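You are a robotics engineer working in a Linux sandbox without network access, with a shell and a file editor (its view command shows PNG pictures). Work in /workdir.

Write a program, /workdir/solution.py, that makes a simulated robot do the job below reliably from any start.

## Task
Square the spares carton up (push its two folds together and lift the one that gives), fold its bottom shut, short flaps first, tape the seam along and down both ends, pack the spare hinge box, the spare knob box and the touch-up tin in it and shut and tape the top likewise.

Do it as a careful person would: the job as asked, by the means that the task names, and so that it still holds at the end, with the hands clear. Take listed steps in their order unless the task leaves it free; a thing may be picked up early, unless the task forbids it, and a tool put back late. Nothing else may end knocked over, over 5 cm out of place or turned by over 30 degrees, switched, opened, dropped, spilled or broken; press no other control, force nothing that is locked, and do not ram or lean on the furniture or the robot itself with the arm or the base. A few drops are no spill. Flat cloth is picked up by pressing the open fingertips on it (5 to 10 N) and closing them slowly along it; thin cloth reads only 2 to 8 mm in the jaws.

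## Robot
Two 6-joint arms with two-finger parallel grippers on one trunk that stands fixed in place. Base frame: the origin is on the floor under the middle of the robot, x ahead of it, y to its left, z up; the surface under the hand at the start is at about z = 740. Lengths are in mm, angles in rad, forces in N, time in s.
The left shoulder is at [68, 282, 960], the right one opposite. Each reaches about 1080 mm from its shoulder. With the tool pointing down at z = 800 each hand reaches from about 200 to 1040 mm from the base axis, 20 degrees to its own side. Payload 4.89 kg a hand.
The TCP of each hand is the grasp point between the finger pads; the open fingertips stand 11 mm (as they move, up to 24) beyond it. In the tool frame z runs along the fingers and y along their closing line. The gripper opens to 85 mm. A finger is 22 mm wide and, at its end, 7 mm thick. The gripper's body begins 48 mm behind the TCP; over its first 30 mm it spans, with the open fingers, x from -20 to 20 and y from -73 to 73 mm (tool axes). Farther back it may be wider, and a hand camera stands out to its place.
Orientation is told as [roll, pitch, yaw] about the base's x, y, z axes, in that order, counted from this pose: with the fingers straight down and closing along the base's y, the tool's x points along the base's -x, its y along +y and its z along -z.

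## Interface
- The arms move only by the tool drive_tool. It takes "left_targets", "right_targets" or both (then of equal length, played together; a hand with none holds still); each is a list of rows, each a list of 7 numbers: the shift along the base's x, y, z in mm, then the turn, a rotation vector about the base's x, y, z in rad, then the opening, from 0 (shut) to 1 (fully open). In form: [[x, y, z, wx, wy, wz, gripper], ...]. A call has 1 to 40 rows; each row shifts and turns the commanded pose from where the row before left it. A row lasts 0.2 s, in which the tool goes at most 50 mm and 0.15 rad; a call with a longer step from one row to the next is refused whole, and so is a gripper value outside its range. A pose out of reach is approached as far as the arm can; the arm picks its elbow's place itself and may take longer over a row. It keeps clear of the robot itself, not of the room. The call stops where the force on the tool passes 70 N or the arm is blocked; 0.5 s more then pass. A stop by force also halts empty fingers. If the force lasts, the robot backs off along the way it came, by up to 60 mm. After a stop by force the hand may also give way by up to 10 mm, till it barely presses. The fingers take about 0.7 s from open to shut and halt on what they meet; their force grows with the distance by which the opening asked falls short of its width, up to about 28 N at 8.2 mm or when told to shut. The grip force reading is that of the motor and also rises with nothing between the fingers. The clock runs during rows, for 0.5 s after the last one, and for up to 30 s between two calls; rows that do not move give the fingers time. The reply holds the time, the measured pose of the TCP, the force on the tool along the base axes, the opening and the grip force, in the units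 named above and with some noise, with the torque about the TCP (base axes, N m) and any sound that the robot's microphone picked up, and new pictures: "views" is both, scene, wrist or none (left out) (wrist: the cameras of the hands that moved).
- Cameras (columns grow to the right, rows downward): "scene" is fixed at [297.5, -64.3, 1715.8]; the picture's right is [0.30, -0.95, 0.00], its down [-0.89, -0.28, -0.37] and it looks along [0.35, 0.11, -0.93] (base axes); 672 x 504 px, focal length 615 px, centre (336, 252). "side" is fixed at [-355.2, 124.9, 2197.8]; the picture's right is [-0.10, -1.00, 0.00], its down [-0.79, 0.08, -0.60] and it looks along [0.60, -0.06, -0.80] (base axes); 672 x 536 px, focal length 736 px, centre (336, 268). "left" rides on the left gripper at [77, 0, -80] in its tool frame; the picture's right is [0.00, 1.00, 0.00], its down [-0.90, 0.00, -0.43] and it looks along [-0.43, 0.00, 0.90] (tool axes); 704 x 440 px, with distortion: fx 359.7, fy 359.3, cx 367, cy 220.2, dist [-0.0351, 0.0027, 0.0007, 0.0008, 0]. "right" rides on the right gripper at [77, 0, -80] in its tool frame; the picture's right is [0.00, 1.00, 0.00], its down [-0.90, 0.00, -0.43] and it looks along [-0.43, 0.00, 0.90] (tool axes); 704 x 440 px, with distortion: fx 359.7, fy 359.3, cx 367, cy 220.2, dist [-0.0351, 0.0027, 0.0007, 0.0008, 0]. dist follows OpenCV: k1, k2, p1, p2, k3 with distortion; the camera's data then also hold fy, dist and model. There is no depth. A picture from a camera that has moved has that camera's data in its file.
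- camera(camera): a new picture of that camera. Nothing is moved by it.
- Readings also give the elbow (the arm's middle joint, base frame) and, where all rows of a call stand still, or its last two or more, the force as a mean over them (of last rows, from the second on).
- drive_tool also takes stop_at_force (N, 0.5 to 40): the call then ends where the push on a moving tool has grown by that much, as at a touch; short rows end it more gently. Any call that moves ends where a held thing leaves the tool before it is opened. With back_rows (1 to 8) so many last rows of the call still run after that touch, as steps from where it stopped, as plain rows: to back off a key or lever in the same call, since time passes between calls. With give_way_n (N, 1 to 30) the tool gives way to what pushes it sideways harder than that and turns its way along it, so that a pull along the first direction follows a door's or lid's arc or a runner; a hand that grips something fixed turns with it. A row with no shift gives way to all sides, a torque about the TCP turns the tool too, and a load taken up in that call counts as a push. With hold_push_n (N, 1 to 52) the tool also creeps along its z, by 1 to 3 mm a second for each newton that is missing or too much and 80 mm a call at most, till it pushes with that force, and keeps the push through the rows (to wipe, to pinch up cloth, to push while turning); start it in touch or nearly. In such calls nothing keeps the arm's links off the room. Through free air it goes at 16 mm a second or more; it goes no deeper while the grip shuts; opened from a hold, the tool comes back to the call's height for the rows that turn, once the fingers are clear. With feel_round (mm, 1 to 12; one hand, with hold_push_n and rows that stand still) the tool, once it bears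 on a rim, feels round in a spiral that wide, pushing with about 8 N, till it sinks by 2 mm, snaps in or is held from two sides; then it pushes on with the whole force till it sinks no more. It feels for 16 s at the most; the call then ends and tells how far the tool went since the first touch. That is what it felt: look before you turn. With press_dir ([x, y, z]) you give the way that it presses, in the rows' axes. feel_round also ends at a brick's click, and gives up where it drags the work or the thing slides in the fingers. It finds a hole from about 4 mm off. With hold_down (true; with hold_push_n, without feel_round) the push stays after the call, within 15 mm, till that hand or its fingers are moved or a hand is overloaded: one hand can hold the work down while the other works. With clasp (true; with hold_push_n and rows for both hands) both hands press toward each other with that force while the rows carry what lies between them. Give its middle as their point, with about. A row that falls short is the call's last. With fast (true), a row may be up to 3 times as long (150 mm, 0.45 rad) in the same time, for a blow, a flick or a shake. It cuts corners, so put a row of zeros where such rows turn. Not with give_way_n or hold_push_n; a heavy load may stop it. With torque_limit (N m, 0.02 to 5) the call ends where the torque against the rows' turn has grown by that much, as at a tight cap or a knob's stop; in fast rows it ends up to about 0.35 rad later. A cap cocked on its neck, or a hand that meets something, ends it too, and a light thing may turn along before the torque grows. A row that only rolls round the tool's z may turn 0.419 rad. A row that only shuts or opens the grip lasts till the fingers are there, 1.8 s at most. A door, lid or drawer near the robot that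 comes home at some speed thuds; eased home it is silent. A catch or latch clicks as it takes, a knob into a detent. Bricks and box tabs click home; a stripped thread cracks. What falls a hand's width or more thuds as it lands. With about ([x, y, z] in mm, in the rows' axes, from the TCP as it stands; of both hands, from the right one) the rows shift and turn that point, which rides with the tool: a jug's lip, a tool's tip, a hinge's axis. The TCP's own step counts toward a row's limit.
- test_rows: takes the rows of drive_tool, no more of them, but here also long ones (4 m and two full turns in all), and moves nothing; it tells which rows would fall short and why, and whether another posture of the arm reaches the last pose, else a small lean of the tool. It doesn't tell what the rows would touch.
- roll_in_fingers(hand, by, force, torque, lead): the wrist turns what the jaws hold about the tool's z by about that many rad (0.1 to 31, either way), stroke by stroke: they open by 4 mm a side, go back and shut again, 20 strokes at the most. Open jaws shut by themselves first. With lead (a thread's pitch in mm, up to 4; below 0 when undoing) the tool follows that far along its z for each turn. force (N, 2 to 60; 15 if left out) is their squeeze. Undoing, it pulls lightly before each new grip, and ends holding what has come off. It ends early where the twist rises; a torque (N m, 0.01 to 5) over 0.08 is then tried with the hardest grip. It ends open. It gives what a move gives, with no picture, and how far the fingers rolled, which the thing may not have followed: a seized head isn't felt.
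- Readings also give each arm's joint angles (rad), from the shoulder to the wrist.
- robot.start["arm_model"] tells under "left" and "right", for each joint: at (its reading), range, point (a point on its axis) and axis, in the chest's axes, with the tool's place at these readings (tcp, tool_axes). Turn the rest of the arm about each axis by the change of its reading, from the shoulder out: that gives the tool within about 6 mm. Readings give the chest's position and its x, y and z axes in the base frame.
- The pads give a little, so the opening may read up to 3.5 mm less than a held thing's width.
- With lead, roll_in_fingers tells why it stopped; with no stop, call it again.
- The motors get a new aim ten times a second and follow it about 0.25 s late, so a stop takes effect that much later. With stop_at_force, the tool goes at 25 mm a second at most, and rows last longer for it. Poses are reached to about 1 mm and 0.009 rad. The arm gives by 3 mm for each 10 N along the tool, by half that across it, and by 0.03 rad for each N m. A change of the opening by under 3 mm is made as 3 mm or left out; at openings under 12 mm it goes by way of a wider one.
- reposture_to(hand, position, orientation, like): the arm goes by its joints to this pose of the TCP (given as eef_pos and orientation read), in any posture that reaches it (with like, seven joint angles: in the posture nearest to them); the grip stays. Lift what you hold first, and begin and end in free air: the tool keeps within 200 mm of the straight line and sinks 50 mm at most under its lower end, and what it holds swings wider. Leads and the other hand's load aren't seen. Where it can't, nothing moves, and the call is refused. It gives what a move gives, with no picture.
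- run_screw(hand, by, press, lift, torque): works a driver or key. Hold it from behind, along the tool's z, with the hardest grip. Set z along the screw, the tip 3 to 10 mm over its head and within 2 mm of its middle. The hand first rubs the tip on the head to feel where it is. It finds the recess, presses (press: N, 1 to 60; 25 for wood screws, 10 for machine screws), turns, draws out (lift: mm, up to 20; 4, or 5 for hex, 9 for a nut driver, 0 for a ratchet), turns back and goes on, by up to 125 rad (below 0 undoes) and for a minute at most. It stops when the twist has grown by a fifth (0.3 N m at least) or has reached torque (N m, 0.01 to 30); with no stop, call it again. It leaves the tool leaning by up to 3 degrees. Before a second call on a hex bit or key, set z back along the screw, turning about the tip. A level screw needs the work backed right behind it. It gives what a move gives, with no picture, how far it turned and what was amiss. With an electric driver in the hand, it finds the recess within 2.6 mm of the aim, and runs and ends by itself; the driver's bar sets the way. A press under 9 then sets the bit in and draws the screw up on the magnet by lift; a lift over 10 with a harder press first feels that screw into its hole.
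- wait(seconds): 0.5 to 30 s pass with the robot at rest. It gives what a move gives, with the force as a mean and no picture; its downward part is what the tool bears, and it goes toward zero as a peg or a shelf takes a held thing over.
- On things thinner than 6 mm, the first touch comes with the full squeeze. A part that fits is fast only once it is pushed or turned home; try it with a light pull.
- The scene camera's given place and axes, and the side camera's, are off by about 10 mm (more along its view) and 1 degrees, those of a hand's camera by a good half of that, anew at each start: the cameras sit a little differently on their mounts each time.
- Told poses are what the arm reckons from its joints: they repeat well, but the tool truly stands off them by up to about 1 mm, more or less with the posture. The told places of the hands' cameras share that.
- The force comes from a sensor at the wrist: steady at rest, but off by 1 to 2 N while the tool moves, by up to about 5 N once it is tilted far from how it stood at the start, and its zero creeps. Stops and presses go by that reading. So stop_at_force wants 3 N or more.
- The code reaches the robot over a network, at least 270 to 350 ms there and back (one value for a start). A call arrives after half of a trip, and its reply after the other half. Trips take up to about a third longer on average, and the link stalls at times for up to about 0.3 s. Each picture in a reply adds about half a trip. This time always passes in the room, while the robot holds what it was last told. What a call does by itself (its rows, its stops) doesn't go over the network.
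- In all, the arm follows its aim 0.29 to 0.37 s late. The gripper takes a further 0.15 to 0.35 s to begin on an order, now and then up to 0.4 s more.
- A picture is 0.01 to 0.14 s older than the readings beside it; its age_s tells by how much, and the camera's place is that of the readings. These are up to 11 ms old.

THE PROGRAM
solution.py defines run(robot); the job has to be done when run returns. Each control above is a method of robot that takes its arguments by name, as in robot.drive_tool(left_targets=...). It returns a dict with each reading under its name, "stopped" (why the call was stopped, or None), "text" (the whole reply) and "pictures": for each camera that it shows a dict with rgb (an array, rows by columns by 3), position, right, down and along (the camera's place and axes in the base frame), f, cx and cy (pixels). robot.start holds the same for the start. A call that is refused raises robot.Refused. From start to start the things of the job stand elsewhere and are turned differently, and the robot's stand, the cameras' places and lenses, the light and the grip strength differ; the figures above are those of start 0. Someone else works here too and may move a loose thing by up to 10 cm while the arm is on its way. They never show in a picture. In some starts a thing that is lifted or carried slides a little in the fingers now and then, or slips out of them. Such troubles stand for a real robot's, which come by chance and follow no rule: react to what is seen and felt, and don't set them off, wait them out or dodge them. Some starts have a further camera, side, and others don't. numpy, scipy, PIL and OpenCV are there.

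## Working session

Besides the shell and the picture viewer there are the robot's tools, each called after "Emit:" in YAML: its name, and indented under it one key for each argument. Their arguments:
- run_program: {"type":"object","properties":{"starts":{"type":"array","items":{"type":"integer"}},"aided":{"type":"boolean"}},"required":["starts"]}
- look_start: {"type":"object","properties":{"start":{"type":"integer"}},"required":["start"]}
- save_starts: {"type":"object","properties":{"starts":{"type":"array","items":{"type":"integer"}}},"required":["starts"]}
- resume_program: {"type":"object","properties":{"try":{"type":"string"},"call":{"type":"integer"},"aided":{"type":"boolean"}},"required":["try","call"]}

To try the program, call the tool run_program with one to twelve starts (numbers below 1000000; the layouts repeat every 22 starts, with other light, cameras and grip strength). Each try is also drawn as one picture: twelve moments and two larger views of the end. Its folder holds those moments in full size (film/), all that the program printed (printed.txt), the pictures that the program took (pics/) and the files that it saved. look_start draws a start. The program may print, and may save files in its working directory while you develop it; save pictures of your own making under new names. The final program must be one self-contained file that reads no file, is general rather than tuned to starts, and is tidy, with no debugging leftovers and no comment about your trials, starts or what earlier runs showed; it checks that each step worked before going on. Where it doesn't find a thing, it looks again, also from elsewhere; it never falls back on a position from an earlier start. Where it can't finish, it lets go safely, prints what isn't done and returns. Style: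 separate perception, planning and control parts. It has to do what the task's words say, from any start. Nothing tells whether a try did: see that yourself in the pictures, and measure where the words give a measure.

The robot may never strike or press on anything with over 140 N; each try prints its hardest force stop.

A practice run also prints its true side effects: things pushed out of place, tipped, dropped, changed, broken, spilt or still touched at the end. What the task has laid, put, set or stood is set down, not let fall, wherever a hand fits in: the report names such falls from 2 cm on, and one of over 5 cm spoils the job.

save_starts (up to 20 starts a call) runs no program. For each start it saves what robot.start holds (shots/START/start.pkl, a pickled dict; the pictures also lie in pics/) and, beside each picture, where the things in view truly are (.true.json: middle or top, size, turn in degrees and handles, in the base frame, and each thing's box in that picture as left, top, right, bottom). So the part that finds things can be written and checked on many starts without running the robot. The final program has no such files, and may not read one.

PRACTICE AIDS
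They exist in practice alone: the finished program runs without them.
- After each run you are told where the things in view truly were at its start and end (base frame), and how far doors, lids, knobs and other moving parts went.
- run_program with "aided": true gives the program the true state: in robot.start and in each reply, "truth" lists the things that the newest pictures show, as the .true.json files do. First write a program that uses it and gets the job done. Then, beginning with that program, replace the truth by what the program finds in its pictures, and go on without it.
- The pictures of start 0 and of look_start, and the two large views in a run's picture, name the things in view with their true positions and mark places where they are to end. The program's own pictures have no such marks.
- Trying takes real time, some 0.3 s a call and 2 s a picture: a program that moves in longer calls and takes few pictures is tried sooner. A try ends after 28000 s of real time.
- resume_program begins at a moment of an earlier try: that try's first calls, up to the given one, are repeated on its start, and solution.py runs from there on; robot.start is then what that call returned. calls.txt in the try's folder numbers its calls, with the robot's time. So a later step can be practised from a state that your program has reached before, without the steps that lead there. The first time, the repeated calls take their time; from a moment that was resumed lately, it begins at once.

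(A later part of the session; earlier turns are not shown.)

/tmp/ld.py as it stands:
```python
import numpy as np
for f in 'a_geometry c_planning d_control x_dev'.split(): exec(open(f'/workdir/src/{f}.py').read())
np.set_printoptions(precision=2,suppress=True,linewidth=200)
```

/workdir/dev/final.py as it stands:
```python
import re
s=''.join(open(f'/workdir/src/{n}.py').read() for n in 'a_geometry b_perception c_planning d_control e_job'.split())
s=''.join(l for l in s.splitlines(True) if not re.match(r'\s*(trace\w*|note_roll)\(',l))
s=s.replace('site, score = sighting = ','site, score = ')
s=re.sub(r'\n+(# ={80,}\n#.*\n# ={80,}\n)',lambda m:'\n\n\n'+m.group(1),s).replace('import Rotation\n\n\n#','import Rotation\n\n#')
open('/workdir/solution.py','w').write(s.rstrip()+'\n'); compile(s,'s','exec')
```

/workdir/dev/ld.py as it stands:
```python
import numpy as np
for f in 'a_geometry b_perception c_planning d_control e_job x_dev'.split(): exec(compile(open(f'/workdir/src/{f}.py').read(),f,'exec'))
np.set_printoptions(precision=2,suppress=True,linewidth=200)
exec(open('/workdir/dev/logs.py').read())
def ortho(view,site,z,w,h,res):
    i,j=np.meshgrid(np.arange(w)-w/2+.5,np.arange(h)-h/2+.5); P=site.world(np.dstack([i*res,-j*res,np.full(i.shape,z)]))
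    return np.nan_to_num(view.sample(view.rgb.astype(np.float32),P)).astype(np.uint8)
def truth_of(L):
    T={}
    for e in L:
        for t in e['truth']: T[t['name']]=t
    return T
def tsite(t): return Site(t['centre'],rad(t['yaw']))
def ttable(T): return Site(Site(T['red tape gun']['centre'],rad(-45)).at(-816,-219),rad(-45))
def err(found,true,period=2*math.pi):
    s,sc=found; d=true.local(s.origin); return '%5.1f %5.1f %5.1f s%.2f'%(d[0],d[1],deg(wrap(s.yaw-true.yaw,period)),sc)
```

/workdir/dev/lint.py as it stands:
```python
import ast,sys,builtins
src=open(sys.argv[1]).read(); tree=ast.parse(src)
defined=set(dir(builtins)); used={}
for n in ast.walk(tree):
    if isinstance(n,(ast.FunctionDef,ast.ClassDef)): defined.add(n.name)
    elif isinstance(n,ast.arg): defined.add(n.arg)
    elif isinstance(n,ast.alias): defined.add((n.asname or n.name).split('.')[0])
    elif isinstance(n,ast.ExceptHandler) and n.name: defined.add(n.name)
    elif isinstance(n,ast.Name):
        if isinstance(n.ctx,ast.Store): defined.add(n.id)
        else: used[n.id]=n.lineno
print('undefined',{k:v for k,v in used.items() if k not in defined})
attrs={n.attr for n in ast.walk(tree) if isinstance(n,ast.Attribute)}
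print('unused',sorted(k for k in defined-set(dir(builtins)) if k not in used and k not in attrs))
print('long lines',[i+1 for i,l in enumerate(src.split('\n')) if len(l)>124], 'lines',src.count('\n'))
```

```bash
cd /workdir; cut -c1-150 runs/043_start61/out.txt
```

```text
STEP 14 tape its top #382 t1102 real0
  carton UPRIGHT_SHUT #385 [ 0.2 -0.3] 0.2 s0.74 true [ 1.1 86.5 52. ] y0.4 t90 bbf=90 btf=43 fbf=90 ftf=42 lbf=90 ltf=90 lw=90 rbf=90 rtf=87
    tape the right end [6 5 6 5 5 6 5 6]
    tape the top [24  3  4  4  7 15 13 13 13 27 31 25 29 23 11 12 10 12 10 10  5  3  2  6]
    tape the left end [1 1 2 2 2 0 2 2]
  close tape gun [1078.9 -429. ] 51 s0.82 err [ 1.3 -0.1] -0.1 z29 t0
  gun #390 |l F[0.5 0.  0.5] w85.2 |r F[-0.7 -0.8 -1.6] w23.2 
  carton UPRIGHT_FOLDED #393 [-0.4  0.1] -0.3 s0.86 true [ 1.1 86.5 52. ] y0.7 t90 bbf=90 btf=43 ftf=42 lbf=90 ltf=90 lw=90 rtf=87
  seam held -0.4 #398 |l F[-3.2  1.6 17.1] w68.8 |r F[-0.8 -1.2 -6.2] w23.2 
    roll [135.5  55. ] 70 [-7.6 -3. ] [ 4.9 -1.1] #412 rip rip 
    roll [135.5  67. ] 70 [-8.5 -3. ] [ 5.7 -1.7] #414 snap, rip 
    roll [135.5  79. ] 70 [-9.1 -3. ] [ 6.4 -1.3] #415 rip 
    roll [135.5  91. ] 70 [-9.2 -3. ] [ 6.8 -1.2] #416 
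    roll [135.5 103. ] 70 [-8.4 -3. ] [ 5.5 -1. ] #417 rip 
    roll [133.8 112.1] 70 [-8.6 -3. ] [3.3 4.7] #418 rip 
    roll [131.  116.5] 70 [-8.6 -3. ] [2.9 2.1] #419 
    roll [126.6 119.3] 70 [-8.6 -3. ] [ 0.2 -0.1] #420 
    roll [122.5 120. ] 70 [-8.6 -3. ] [-0.2 -0.3] #421 
    roll [112. 121.] 70 [-8.6 -6.9] [0.8 4.2] #424 
    roll [ 98. 121.] 70 [-8.6 -8.6] [1.1 6.5] #426 rip 
    roll [ 80. 121.] 70 [-8.6 -8.1] [0.2 5. ] #427 rip 
    roll [ 60. 121.] 70 [-8.6 -8.7] [0.9 5.7] #428 rip 
  top #428 |l F[-4.6  0.7 16.7] w69.1 |r F[ 1.7 -0.2 -0.9] w23.2 
    STOP #429 stopped in row 3 (left hand): the held thing left the tool; the commanded pose is now the measured one [521.9  21.3 885.2] [ 719.9 -137.
  side held #436 |l F[-5.7 -0.4 15.7] w12.7 |r F[ 1.1 -0.7 -6.3] w23.2 
    roll [ 50. 121.] 70 [ 0.  -8.8] [1.1 6.6] #437 
    roll [ 38. 121.] 54 [ 0.  -8.1] [0.1 6.5] #438 rip 
    roll [ 26. 121.] 38 [ 0.  -7.6] [0.9 8. ] #439 
    roll [ 14. 121.] 22 [ 0.  -6.5] [0.2 7. ] #444 rip 
    roll [  2. 121.] 6 [ 0.  -5.5] [0.4 2.8] #445 
    roll [-10. 121.] -10 [ 0. -7.] [0.5 3.4] #449 rip rip rip 
    roll [-28. 121.] -10 [ 0.  -8.3] [0.9 4.2] #451 rip 
    roll [-46. 121.] -10 [-0.  -8.8] [0.5 4.3] #453 rip 
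    roll [-64. 121.] -10 [ -0. -10.] [1.1 6.9] #454 rip 
    roll [-82. 121.] -10 [-0.  -9.2] [0.6 4.5] #455 rip 
    roll [-98. 121.] -10 [ -0.  -10.2] [1.2 5.7] #456 
    roll [-112.  121.] -10 [ -0.  -10.3] [0.6 6.5] #457 rip 
    roll [-122.5  120. ] -10 [-0.  -9.7] [-2.7  3.8] #458 
    roll [-126.6  119.3] -10 [ -0.  -11.6] [-1.1  2.7] #460 
    roll [-131.   116.5] -10 [ -0.  -11.6] [-0.1  0. ] #461 
    roll [-133.8  112.1] -10 [ -0.  -11.6] [-0.3  0.1] #462 
    roll [-135.5  103. ] -10 [-0.  -3.9] [0.3 0. ] #463 
    roll [-135.5   91. ] -10 [ 8.7 -3.9] [-4.2  0.3] #468 rip 
    roll [-135.5   79. ] -10 [10.  -3.9] [-6.5  0.8] #470 rip 
    roll [-135.5   67. ] -10 [ 9.5 -3.9] [-5.1  0.7] #471 rip 
    roll [-135.5   55. ] -10 [10.  -3.9] [-6.4  1. ] #472 snap, rip 
    roll [-135.5   43. ] -10 [ 9.5 -3.9] [-5.6  0.6] #473 rip 
    roll [-135.5   59. ] -7 [ 9.7 -3.9] [-6.  -0.3] #475 rip 
    roll [-135.5   59. ] -4 [ 9.7 -3.9] [-5.  -0.8] #476 snap, rip 
  cut -4 snap, rip #476 |l F[-4.4 -0.1 15. ] w12.7 |r F[-7.3 -1.9 -5.8] w23.2 
  put True 1.5 #483 |l F[-3.4  1.1  0.9] w12.7 |r F[-0.6 -0.5 -3.5] w22.9 
  close tape gun [1076.9 -431.3] 51 s0.82 err [ 0.9 -1.6] -0.1 z29 t0
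  carton UPRIGHT_SHUT #489 [0.1 0.1] 0.2 s0.74 true [ 1.3 86.4 52. ] y0.4 t90 bbf=90 btf=90 fbf=90 ftf=90 lbf=90 ltf=90 lw=90 rbf=90 rtf=90
    tape the right end [42 42 41 41 40 39 40 39]
    tape the top [47 46 46 48 49 47 46 47 47 47 46 46 45 46 45 46 47 48 48 48 46 42 37 25]
    tape the left end [28 26 28 25 23 26 24 28]
STEP 15 take the hands clear #489 t1371 real417
```

View /workdir/runs/043_start61/film.png

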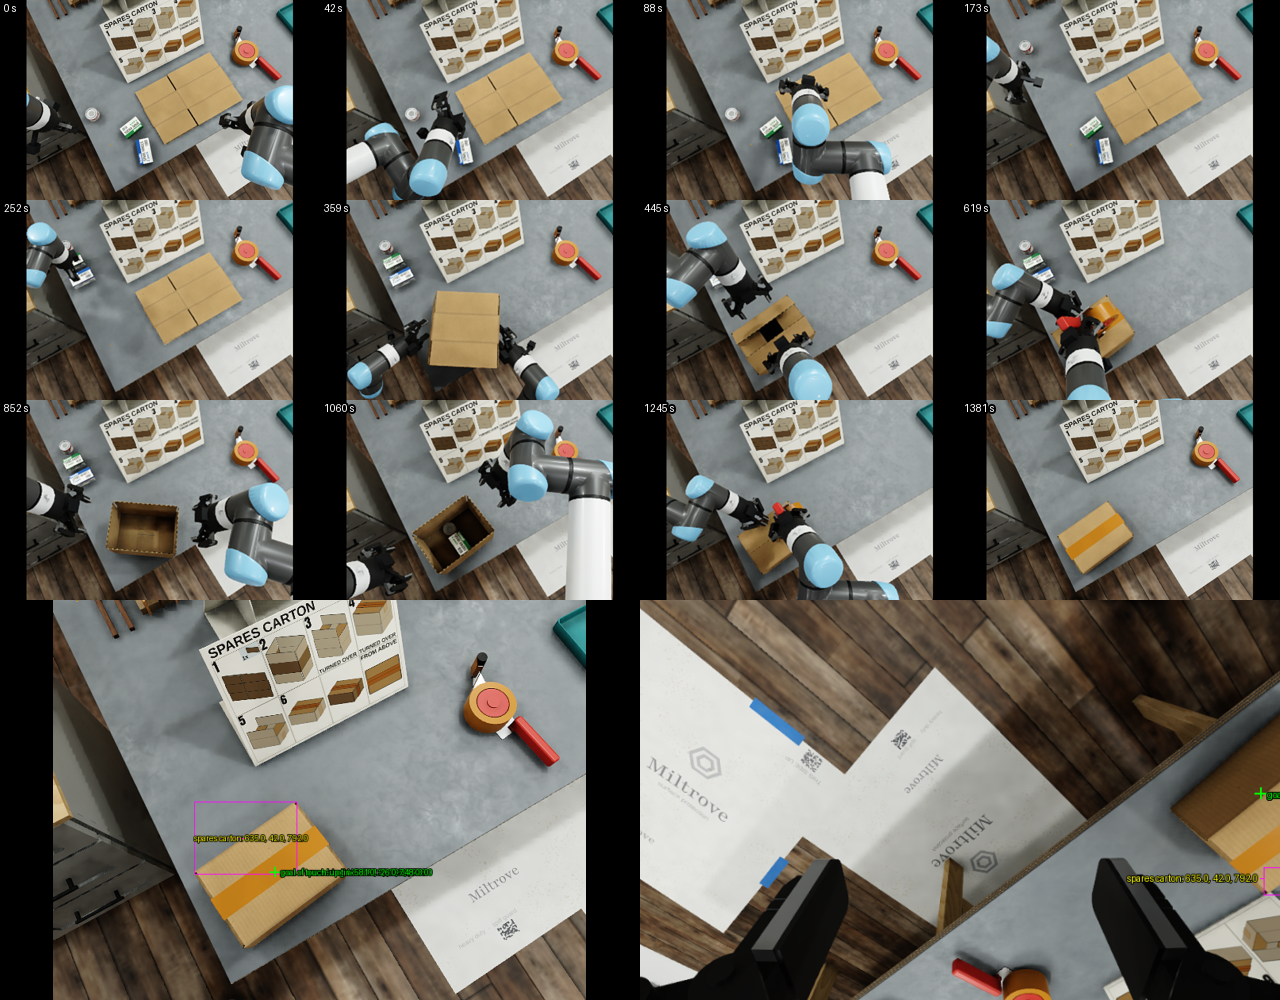

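```bash
cd /workdir; ls; wc -l src/*.py; cat b.sh; cat dev/g1.py
```

```text
__pycache__
b.sh
dev
gunpos.json
lib.py
mk.sh
montage.py
pics
runs
shots
solution.py
src
src_ctx4
src_ctx5
src_ctx6
start0
v
   232 src/a_geometry.py
   545 src/b_perception.py
   743 src/c_planning.py
   541 src/d_control.py
   516 src/e_job.py
    90 src/x_dev.py
  2667 total
#!/bin/bash
cd /workdir; cat src/a_geometry.py src/b_perception.py src/c_planning.py src/d_control.py src/e_job.py "$@" > solution.py; python3 -m py_compile solution.py
ATTEMPTS=3; PEEK=False
```

```bash
cd /workdir; cat src/e_job.py
```

```text
# ======================================================================================
# The job: looking round
# ======================================================================================

class Scout:
    """Takes the cameras to where they are needed, and keeps track of where things are."""

    def __init__(self, arms, eyes):
        self.arms, self.eyes = arms, eyes
        self.table = None
        self.places = {}  # thing -> site at which it was last seen or left
        self.lost = {}  # thing -> point near which it lies in an unknown pose, or None
        self.packed = set()
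        self.carton_form, self.carton_forms = None, ()  # as it was last seen, and as it might have been then
        self.carton_look = None  # the last look at the opened carton, and the arms' reply at that time

    def note(self, thing, site, foot=0.0):
        self.places[thing] = site
        self.arms.blocks[thing] = thing_block(thing, flat_pose(thing, site, foot))
        self.lost.pop(thing, None)

    def note_packed(self, item):
        self.note(item, *packing_place(self.places[CARTON], item))
        self.packed.add(item)

    def forget(self, thing):
        self.places.pop(thing, None)
        self.arms.blocks.pop(thing, None)
        self.packed.discard(thing)

    def lose(self, thing, point):
        """Notes that a thing lies somehow near a point, and that the items put away there may have been knocked."""
        self.forget(thing)
        knocked = {item: self.places[item].origin for item in ITEMS[::-1]
                   if item in self.places and self.places[item].distance(Site(point, 0)) < 200
                   and (self.carton_form is UPRIGHT_OPEN or item not in self.packed)}
        self.lost = {thing: point} | knocked | self.lost | {thing: point}

    def over_carton(self, point, margin=0.0):
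        block = self.arms.blocks.get(CARTON)
        return bool(block) and (np.abs((point - block.middle) @ block.R) < block.half + margin)[:2].all()

    def in_carton(self, point, margin=0.0):
        return self.carton_form is UPRIGHT_OPEN and self.over_carton(point, margin)

    def blocks_but(self, *things):
        return [block for name, block in self.arms.blocks.items() if name not in (*things, "table")]

    def boards_but(self, thing):
        """The same blocks, but with the opened carton as separate walls and flaps."""
        if not self.carton_form:
            return self.blocks_but(thing)
        return self.blocks_but(thing, CARTON) + carton_boards(self.places[CARTON], self.carton_form)

    def set_table(self, table):
        self.table = table
        self.arms.blocks.update(furniture(table), table=table_block(table))

    def look_down(self, hand, *how):
        """A view from over a point, with the other hand out of the way; the arguments are those of overhead_poses."""
        self.arms.rest(other_hand(hand))
        self.arms.travel({hand: first_free(hand, overhead_poses(hand, *how), self.arms.blocks.values())})
        return self.eyes.view(hand)

    def lookout_views(self, hand):
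        """Views from above of one part of the table after another."""
        for along, back in LOOKOUTS[hand]:
            yield self.look_down(hand, self.table.at(along, back), 440, self.table.e2)

    def oblique_views(self, hand):
        for pose in calibration_poses(hand, self.table):
            if pose_clearance({hand: pose}, self.arms.blocks.values()) >= 20:
                self.arms.travel({hand: pose})
                yield self.eyes.view(hand)

    def views_all_round(self):
        """The lookouts' views, and oblique ones."""
        overhead, oblique = [], []
        for hand in HANDS:
            overhead += self.lookout_views(hand)
            oblique += self.oblique_views(hand)
        return overhead, oblique

    def find_table(self):
        """The table's near corner, roughly, from the first two cameras that agree on it."""
        def views():
            yield self.eyes.view("scene")
            yield self.look_down("left", AHEAD.at(60, 60), 500, -X)
            self.arms.rest()
            yield from (self.eyes.view(camera) for camera in self.eyes.fixed_cameras[1:])
            yield self.look_down("right", AHEAD.at(160, 0), 500, Y)

        seen = []
        for view in views():
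            sighting = locate([view], TABLE_SHAPE, AHEAD, 250, rad(12))
            trace_table(sighting)
            if sighting.score >= TABLE_SHAPE.enough:
                if any(sighting.site.is_near(other, 60, 4) for other in seen):
                    return sighting.site
                seen.append(sighting.site)
        raise Trouble("the table's corner was not found")

    def survey(self):
        """Finds the table, calibrates the hands' cameras, and notes roughly where everything lies."""
        self.arms.move({hand: pose.moved(Z * max(0, 1150 - pose.p[2])) for hand, pose in self.arms.aim.items()})
        self.arms.rest()
        self.set_table(self.find_table())
        overhead, oblique = self.views_all_round()
        views = self.eyes.calibrate(overhead + oblique)
        self.set_table(locate(views, TABLE_SHAPE, self.table, 40, rad(3)).site)
        for thing in (*ITEMS, GUN, CARTON):
            sighting = max((search(view, thing, self.table) for view in views[:len(overhead)]),
                           key=lambda sighting: sighting.score)
            trace_seen("survey", thing, sighting)
            if sighting.score >= FAINT * SHAPES[thing].enough:
                self.note(thing, sighting.site)
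        for thing in BODIES.keys() - self.places.keys():
            self.lost[thing] = self.rough_place(thing, views)

    def rough_place(self, thing, views):
        """Where on the whole table a thing seems to lie, in whatever pose; or None."""
        pose, score = BodyFit(thing, views, self.boards_but(thing)).find(self.table.at(400, 300), 700)
        trace_body("rough", thing, pose, score)
        return pose.p if score >= BODY_SEEN / 2 else None

    def views_round(self, thing, point):
        """Views of a point from four sides; into the carton they are steep enough to show its floor."""
        frame, (height, along, across) = self.table, (430, 170, 130) if thing is GUN else (290, 230, 200)
        if self.in_carton(point):
            frame, (height, along, across) = self.places[CARTON], (max(height, 320), 160, 85)
        views = []
        for aside in (frame.e1 * along, frame.e2 * across, -frame.e1 * along, -frame.e2 * across):
            with contextlib.suppress(Trouble):
                views.append(self.look_down(thing.hand, point, height, frame.e2, aside))
        return views

    def inspect(self, thing):
        """The pose of a lost thing, looked for near where it was lost and then everywhere."""
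        def focus(point, margin=0.0):
            return self.places[CARTON].at(0, 0, 20) if self.in_carton(point, margin) else point

        def guesses(point):
            if point is not None:
                point = Site(point, 0).at(0, 0, 20)
                yield focus(point, 60)
                yield point
            point = self.rough_place(thing, sum(self.views_all_round(), []))
            if point is not None:
                yield focus(point)

        for point in guesses(self.lost[thing]):
            for _ in range(3):
                pose, score = BodyFit(thing, self.views_round(thing, point), self.boards_but(thing)).find(point, 300)
                trace_body("inspect", thing, pose, score)
                if score < BODY_SEEN / 2:
                    break
                if score >= BODY_SEEN and np.linalg.norm(focus(pose.p) - point) < 70:
                    self.arms.blocks[thing], self.lost[thing] = thing_block(thing, pose), pose.p
                    return pose
                point = focus(pose.p)
        raise Trouble(f"the {thing.name} was not found")

    def guesses(self, thing):
        """Where a thing may be: where it was last, then wherever it seems to be from one lookout after another."""
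        if thing in self.places:
            yield self.places[thing]
        self.forget(thing)
        for view in itertools.chain(*map(self.lookout_views, HANDS[::-1] if thing is GUN else HANDS)):
            sighting = search(view, thing, self.table)
            trace_seen("lookout", thing, sighting)
            if sighting.score >= FAINT * SHAPES[thing].enough:
                yield sighting.site

    def approach(self, thing, hover):
        """Takes the hand to the pose hover(site) at a thing and looks, until the thing is where the hand expects it."""
        hand, last = thing.hand, self.places.get(thing)
        self.arms.rest(other_hand(hand))
        for site in self.guesses(thing):
            for _ in range(4):
                self.note(thing, site)
                pose = hover(site)
                if pose_clearance({hand: pose}, self.blocks_but(thing)) < TIGHT:
                    break
                self.arms.travel({hand: pose})
                site = self.look_closely(thing, site)
                if site is None:
                    break
                wanted = hover(site)
                if np.linalg.norm(wanted.p - pose.p) < 15 and np.linalg.norm(turn_between(pose.R, wanted.R)) < 0.15:
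                    return site
        self.forget(thing)
        if thing in BODIES:
            self.lost[thing] = last and last.origin
        raise Trouble(f"the {thing.name} was not found lying flat and free")

    def look_closely(self, thing, near):
        """The site of a thing that lies flat under its hand's camera, or None."""
        site, score = sighting = locate([self.eyes.view(thing.hand)], SHAPES[thing], near, 110, SWINGS[thing])
        trace_seen("close", thing, sighting)
        if score < SHAPES[thing].enough:
            return None
        self.note(thing, site)
        return site

    def sees_packed(self, item):
        """Whether the left hand's camera, from over the item's place in the carton, shows it standing there."""
        place, foot = packing_place(self.places[CARTON], item)
        site, score = sighting = locate([self.eyes.view("left")], SHAPES[item].lifted(foot), place, 30, SWINGS[item])
        trace_seen("packed", item, sighting)
        return score >= SHAPES[item].enough and is_packed(item, flat_pose(item, site, foot), self.places[CARTON])

    def observe_carton(self, forms, hands=HANDS):
        """Looks at the opened carton from its ends: the form that it has of those given, its site, and the views."""
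        if self.carton_look and self.carton_look[0] is self.arms.reply and self.carton_look[1][0] in forms:
            return self.carton_look[1]
        site, tallest = self.places[CARTON], max(forms, key=lambda form: form.top)
        for higher in (0, 90, 0):
            self.arms.blocks[CARTON] = carton_block(site, tallest)
            blocks = self.arms.blocks.values()
            self.arms.travel({hand: first_free(hand, end_view_poses(hand, site, tallest, higher), blocks) for hand in hands})
            views = [self.eyes.view(hand) for hand in hands]
            form, sighting = locate_carton(views, forms, site)
            trace_carton(views, forms, site, form, sighting)
            if sighting.score >= CARTON_SEEN:
                expected, site = site, sighting.site
                self.places[CARTON], self.arms.blocks[CARTON] = site, carton_block(site, form)
                self.carton_form, self.carton_forms = form, forms
                if site.is_near(expected, 35, 10):
                    self.carton_look = self.arms.reply, (form, site, views)
                    return form, site, views
        raise Trouble("the carton is not as it should be at this step")


# ======================================================================================
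# The job: its steps
# ======================================================================================

ATTEMPTS = 5


class Job:
    """Each step first looks how far things have got, so that it can be begun again after trouble."""

    def __init__(self, robot):
        self.arms = Arms(robot)
        self.scout = Scout(self.arms, Eyes(robot))
        self.turning_site = self.taping_site = None
        self.held = None  # the thing in a hand
        self.gun_home = None
        self.gun_left_at = None  # where it was last seen at home; None while it is away
        self.carton_opened = False

    def steps(self):
        yield "look round", self.look_round
        for count in range(len(ITEMS)):
            yield "clear the working space", lambda count=count: self.park_items(count + 1)
        yield "square the carton up", self.square_carton
        yield "stand it bottom up", lambda: self.roll_carton(TUBES, UPTURNED_OPEN)
        yield "fold its bottom shut", lambda: self.fold_flaps(UPTURNED_OPEN, UPTURNED_FOLDED)
        yield "tape its bottom", lambda: self.tape(UPTURNED_FOLDED, UPTURNED_SHUT)
        yield "turn it over", lambda: self.roll_carton((UPTURNED_SHUT,), ON_ITS_SIDE)
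        yield "turn it over", lambda: self.roll_carton((ON_ITS_SIDE,), UPRIGHT_OPEN)
        for count, item in enumerate(ITEMS):
            yield f"pack the {item.name}", lambda count=count: self.pack_items(ITEMS[:count + 1])
        yield "fold its top shut", lambda: self.fold_flaps(UPRIGHT_OPEN, UPRIGHT_FOLDED)
        yield "tape its top", lambda: self.tape(UPRIGHT_FOLDED, UPRIGHT_SHUT)
        yield "take the hands clear", self.arms.rest

    def look_round(self):
        self.scout.survey()
        self.turning_site, self.taping_site = choose_sites(self.scout.table)

    def grasp_for(self, item, site):
        return choose_grasp(item, site, self.scout.blocks_but(item), self.arms.aim["left"])

    def lift(self, thing, pose, height):
        """Lifts the gripped thing, whose middle has this pose."""
        self.held, hand = thing, thing.hand
        self.arms.loads[hand] = thing_balls(thing, self.arms.aim[hand].inverse().then(pose))
        self.scout.forget(thing)
        self.arms.shift(hand, Z * height, step=20)

    def take(self, item):
        def hover(site):
            return item_grasp_pose(self.grasp_for(item, site)[0], item, HOVER).opened(item_opening(item))

        place, _ = self.grasp_for(item, self.scout.approach(item, hover))
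        grip_item(self.arms, item, place)
        self.lift(item, flat_pose(item, place), CARRY_HEIGHT)

    def park_held_item(self):
        item, table = self.held, self.scout.table
        place = parking_place(table, item, self.scout.blocks_but(item))
        if not in_lane(table, self.arms.aim["left"].p):
            self.arms.carry("left", item_grasp_pose(table.shifted(PARKING_LANE, LANE_END, math.pi), item, CARRY_HEIGHT))
        put_item(self.arms, item, place)
        if not self.scout.look_closely(item, place):
            raise Trouble(f"the {item.name} does not stand where it was put")
        self.held = None

    def park_items(self, count):
        """Moves items out of the working space, the easiest to take first, until so many are parked."""
        places, table = self.scout.places, self.scout.table
        for _ in ITEMS:
            waiting = [item for item in ITEMS if not is_parked(table, places[item])]
            if len(ITEMS) - len(waiting) >= count:
                return
            self.take(max(waiting, key=lambda item: min(self.grasp_for(item, places[item])[1], 8)
                          + table.local(places[item].origin)[1] / 100))
            self.park_held_item()

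    def square_carton(self):
        def hover(site):
            return first_free("left", overhead_poses("left", site.at(CARTON.middle, 0), 440, -site.e1),
                              self.arms.blocks.values())

        if self.carton_opened:
            try:
                return self.scout.observe_carton(TUBES)
            except Trouble:
                self.carton_opened, self.scout.carton_form = False, None
        for _ in range(4):
            flat = self.scout.approach(CARTON, hover)
            if flat.is_near(self.turning_site, 12, 3):
                self.carton_opened = True
                square_up(self.arms, flat)
                return self.scout.observe_carton(TUBES)
            slide_flat(self.arms, flat, self.turning_site)
            self.scout.note(CARTON, self.turning_site)
        raise Trouble("the flat carton does not slide to its place")

    def bring_carton(self, forms, goal):
        """Looks at the carton and carries it to the goal if it is not there; returns its form and site."""
        for _ in range(3):
            form, site, _ = self.scout.observe_carton(forms)
            if site.is_near(goal, 20, 4) or form in TUBES:
                return form, site
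            carry_carton(self.arms, site, goal, form)
            self.scout.places[CARTON] = goal
        raise Trouble("the carton does not stay at its place")

    def roll_carton(self, before, after):
        form, site = self.bring_carton((*before, after), self.turning_site)
        if form is not after:
            quarter_turn(self.arms, site, self.turning_site, form, after)
            self.scout.places[CARTON] = self.turning_site
            if self.scout.observe_carton((form, after))[0] is not after:
                raise Trouble("the carton did not turn with the hands")

    def fold_flaps(self, before, after):
        form, site = self.bring_carton((before, after), self.taping_site)
        if form is before:
            fold_short_flaps(self.arms, site, form.middle)
            fold_long_flaps(self.arms, site, form.middle)
            if self.scout.observe_carton((before, after))[0] is not after:
                raise Trouble("the flaps are still open")

    def pack_items(self, items):
        for item in items:
            if item not in self.scout.packed:
                _, site = self.bring_carton((UPRIGHT_OPEN,), self.taping_site)
                self.take(item)
                pack_item(self.arms, item, *packing_way(self.scout.table, site, item, self.arms.aim["left"]))
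                if not self.scout.sees_packed(item):
                    raise Trouble(f"the {item.name} is not seen at its place in the carton")
                self.held = None
                self.scout.note_packed(item)

    def take_gun(self):
        """Lifts the tape gun in the working grip, and tells where it lay."""
        def hover(site):
            grasp = gun_grasp_pose(site)
            return (grasp if can_grasp(grasp) else gun_drag_pose(site)).backed(60).moved(Z * 70).opened(GUN_OPENING)

        for _ in range(3):
            gun = self.scout.approach(GUN, hover)
            if self.gun_home is None or (self.gun_left_at and not gun.is_near(self.gun_left_at, 25, 15)):
                self.gun_home = self.gun_left_at = gun  # where it was found, or where someone else has put it
            within_reach = can_grasp(gun_grasp_pose(gun))
            grip_handle(self.arms, gun_grasp_pose(gun) if within_reach else gun_drag_pose(gun))
            self.gun_left_at = None
            if within_reach:
                self.lift(GUN, flat_pose(GUN, gun), GUN_CARRY)
                return gun
            self.scout.note(GUN, drag_gun(self.arms, gun))
        raise Trouble("the tape gun stays out of reach")

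    def note_gun(self, site):
        if self.gun_home and site.is_near(self.gun_home, 38, 22):
            self.gun_left_at = site

    def return_gun(self):
        rest = gun_rest(self.gun_home)
        put_gun(self.arms, rest)
        site = self.scout.look_closely(GUN, rest)
        if site:
            self.held = None
            self.note_gun(site)
        if not self.gun_left_at:
            raise Trouble("the tape gun does not lie at its place")

    def bare_parts(self, before, after):
        """The names of the parts of the seam that are still to be taped."""
        self.bring_carton((before, after), self.taping_site)
        form, site, views = self.scout.observe_carton((before, after))
        return bare_stretches(views, site, form.middle) if form is after else ["the flaps"]

    def tape(self, before, after):
        if self.bare_parts(before, after):
            gun = self.take_gun()
            _, site, _ = self.scout.observe_carton((before, after), ["left"])
            if not site.is_near(self.taping_site, 25, 5):
                raise Trouble("the carton has left its place")
            staging = staging_poses(self.scout.table, site, after.top, gun)
            tape_seam(self.arms, site, after.middle, staging)
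            self.arms.blocks[CARTON] = carton_block(site, after)
            self.arms.carry("right", staging[1])
            self.arms.travel({"right": staging[0]})
            self.return_gun()
            bare = self.bare_parts(before, after)
            if bare:
                raise Trouble("the tape is missing on " + " and ".join(bare))
        elif not self.gun_left_at:
            self.take_gun()
            self.return_gun()

    def set_right(self, thing, pose):
        """Notes where a lost thing lies if it can stay so; else moves it to a better place or pose, to be seen again."""
        scout, site = self.scout, site_under(pose)
        inside = thing in ITEMS and scout.in_carton(pose.p)
        if inside and is_packed(thing, pose, scout.places[CARTON]):
            for item in (HINGE_BOX, KNOB_BOX) if thing is KNOB_BOX else (thing,):  # the one shows that the other bears it
                scout.note_packed(item)
            return
        flat = angle_between(pose.R[:, 2], Z) < rad(8) and foot_height(thing, pose) < 6 and not scout.over_carton(pose.p)
        blocks, boards, rescue = scout.blocks_but(thing), scout.boards_but(thing), None
        if not (flat and can_take(thing, site, blocks)):
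            near = gun_rest(self.gun_home) if thing is GUN and self.gun_home else site
            spots = spare_spots(thing, scout.table, near, blocks)
            rescue = next(filter(None, (plan_rescue(thing, pose, spots, blocks, boards, moves) for moves in (1, 2, 3))), None)
        trace_rescue(thing, pose, flat, rescue)
        if rescue:
            self.lift(thing, pose, grip_fallen(self.arms, thing.hand, rescue))
            put_fallen(self.arms, thing.hand, rescue.release)
            self.held = None
            scout.lost[thing] = self.arms.released_at
        elif flat:
            scout.note(thing, site)
            if thing is GUN:
                self.note_gun(site)
        else:
            raise Trouble(f"the {thing.name} lies where the hand cannot take it")

    def recover(self):
        """Finds the lost things, and sees to it that they lie where and how the steps can take them."""
        if self.scout.lost and self.scout.carton_form:
            with contextlib.suppress(Trouble):
                self.scout.observe_carton(self.scout.carton_forms, ["left"])
        for _ in range(10):
            if not self.scout.lost:
                return
            thing = next(iter(self.scout.lost))
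            self.set_right(thing, self.scout.inspect(thing))
        raise Trouble("a fallen thing does not stay as it is put")

    def tidy_up(self, in_its_place):
        """After trouble: takes the hands out of the work and sets down what they hold, in its place or anywhere."""
        self.arms.draw_back()
        if self.arms.loads:
            if not in_its_place or self.held in self.scout.lost:
                put_anywhere(self.arms, self.held.hand)
            elif self.held is GUN:
                self.return_gun()
            else:
                self.park_held_item()
        if self.held:
            self.scout.lose(self.held, self.arms.released_at)
            self.held = None

    def attempt(self, name, step):
        """Tells whether a step got done within a few attempts."""
        attempts = ATTEMPTS
        while attempts > 0:
            try:
                self.recover()
                step()
                return True
            except (Trouble, self.arms.robot.Refused) as trouble:
                print(f"Trouble in the step '{name}': {trouble}.")
                attempts -= 0.3 if isinstance(trouble, Slipped) else 1.0  # a slip says little about the next attempt
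            for in_its_place in (True, False, False):
                try:
                    self.tidy_up(in_its_place)
                    break
                except (Trouble, self.arms.robot.Refused) as trouble:
                    print(f"Trouble in letting go: {trouble}.")
            else:
                return False
        return False

    def give_up(self):
        """Leaves the hands empty and clear, as far as that can be done."""
        with contextlib.suppress(Trouble, self.arms.robot.Refused):
            self.tidy_up(in_its_place=False)
            self.arms.rest()


def run(robot):
    job = Job(robot)
    steps = list(job.steps())
    for index, (name, step) in enumerate(steps):
        if not job.attempt(name, step):
            job.give_up()
            print("Not done: " + ", ".join(dict.fromkeys(name for name, _ in steps[index:-1] or steps[-1:])) + ".")
            return
    print("The carton is packed, shut and taped.")
```

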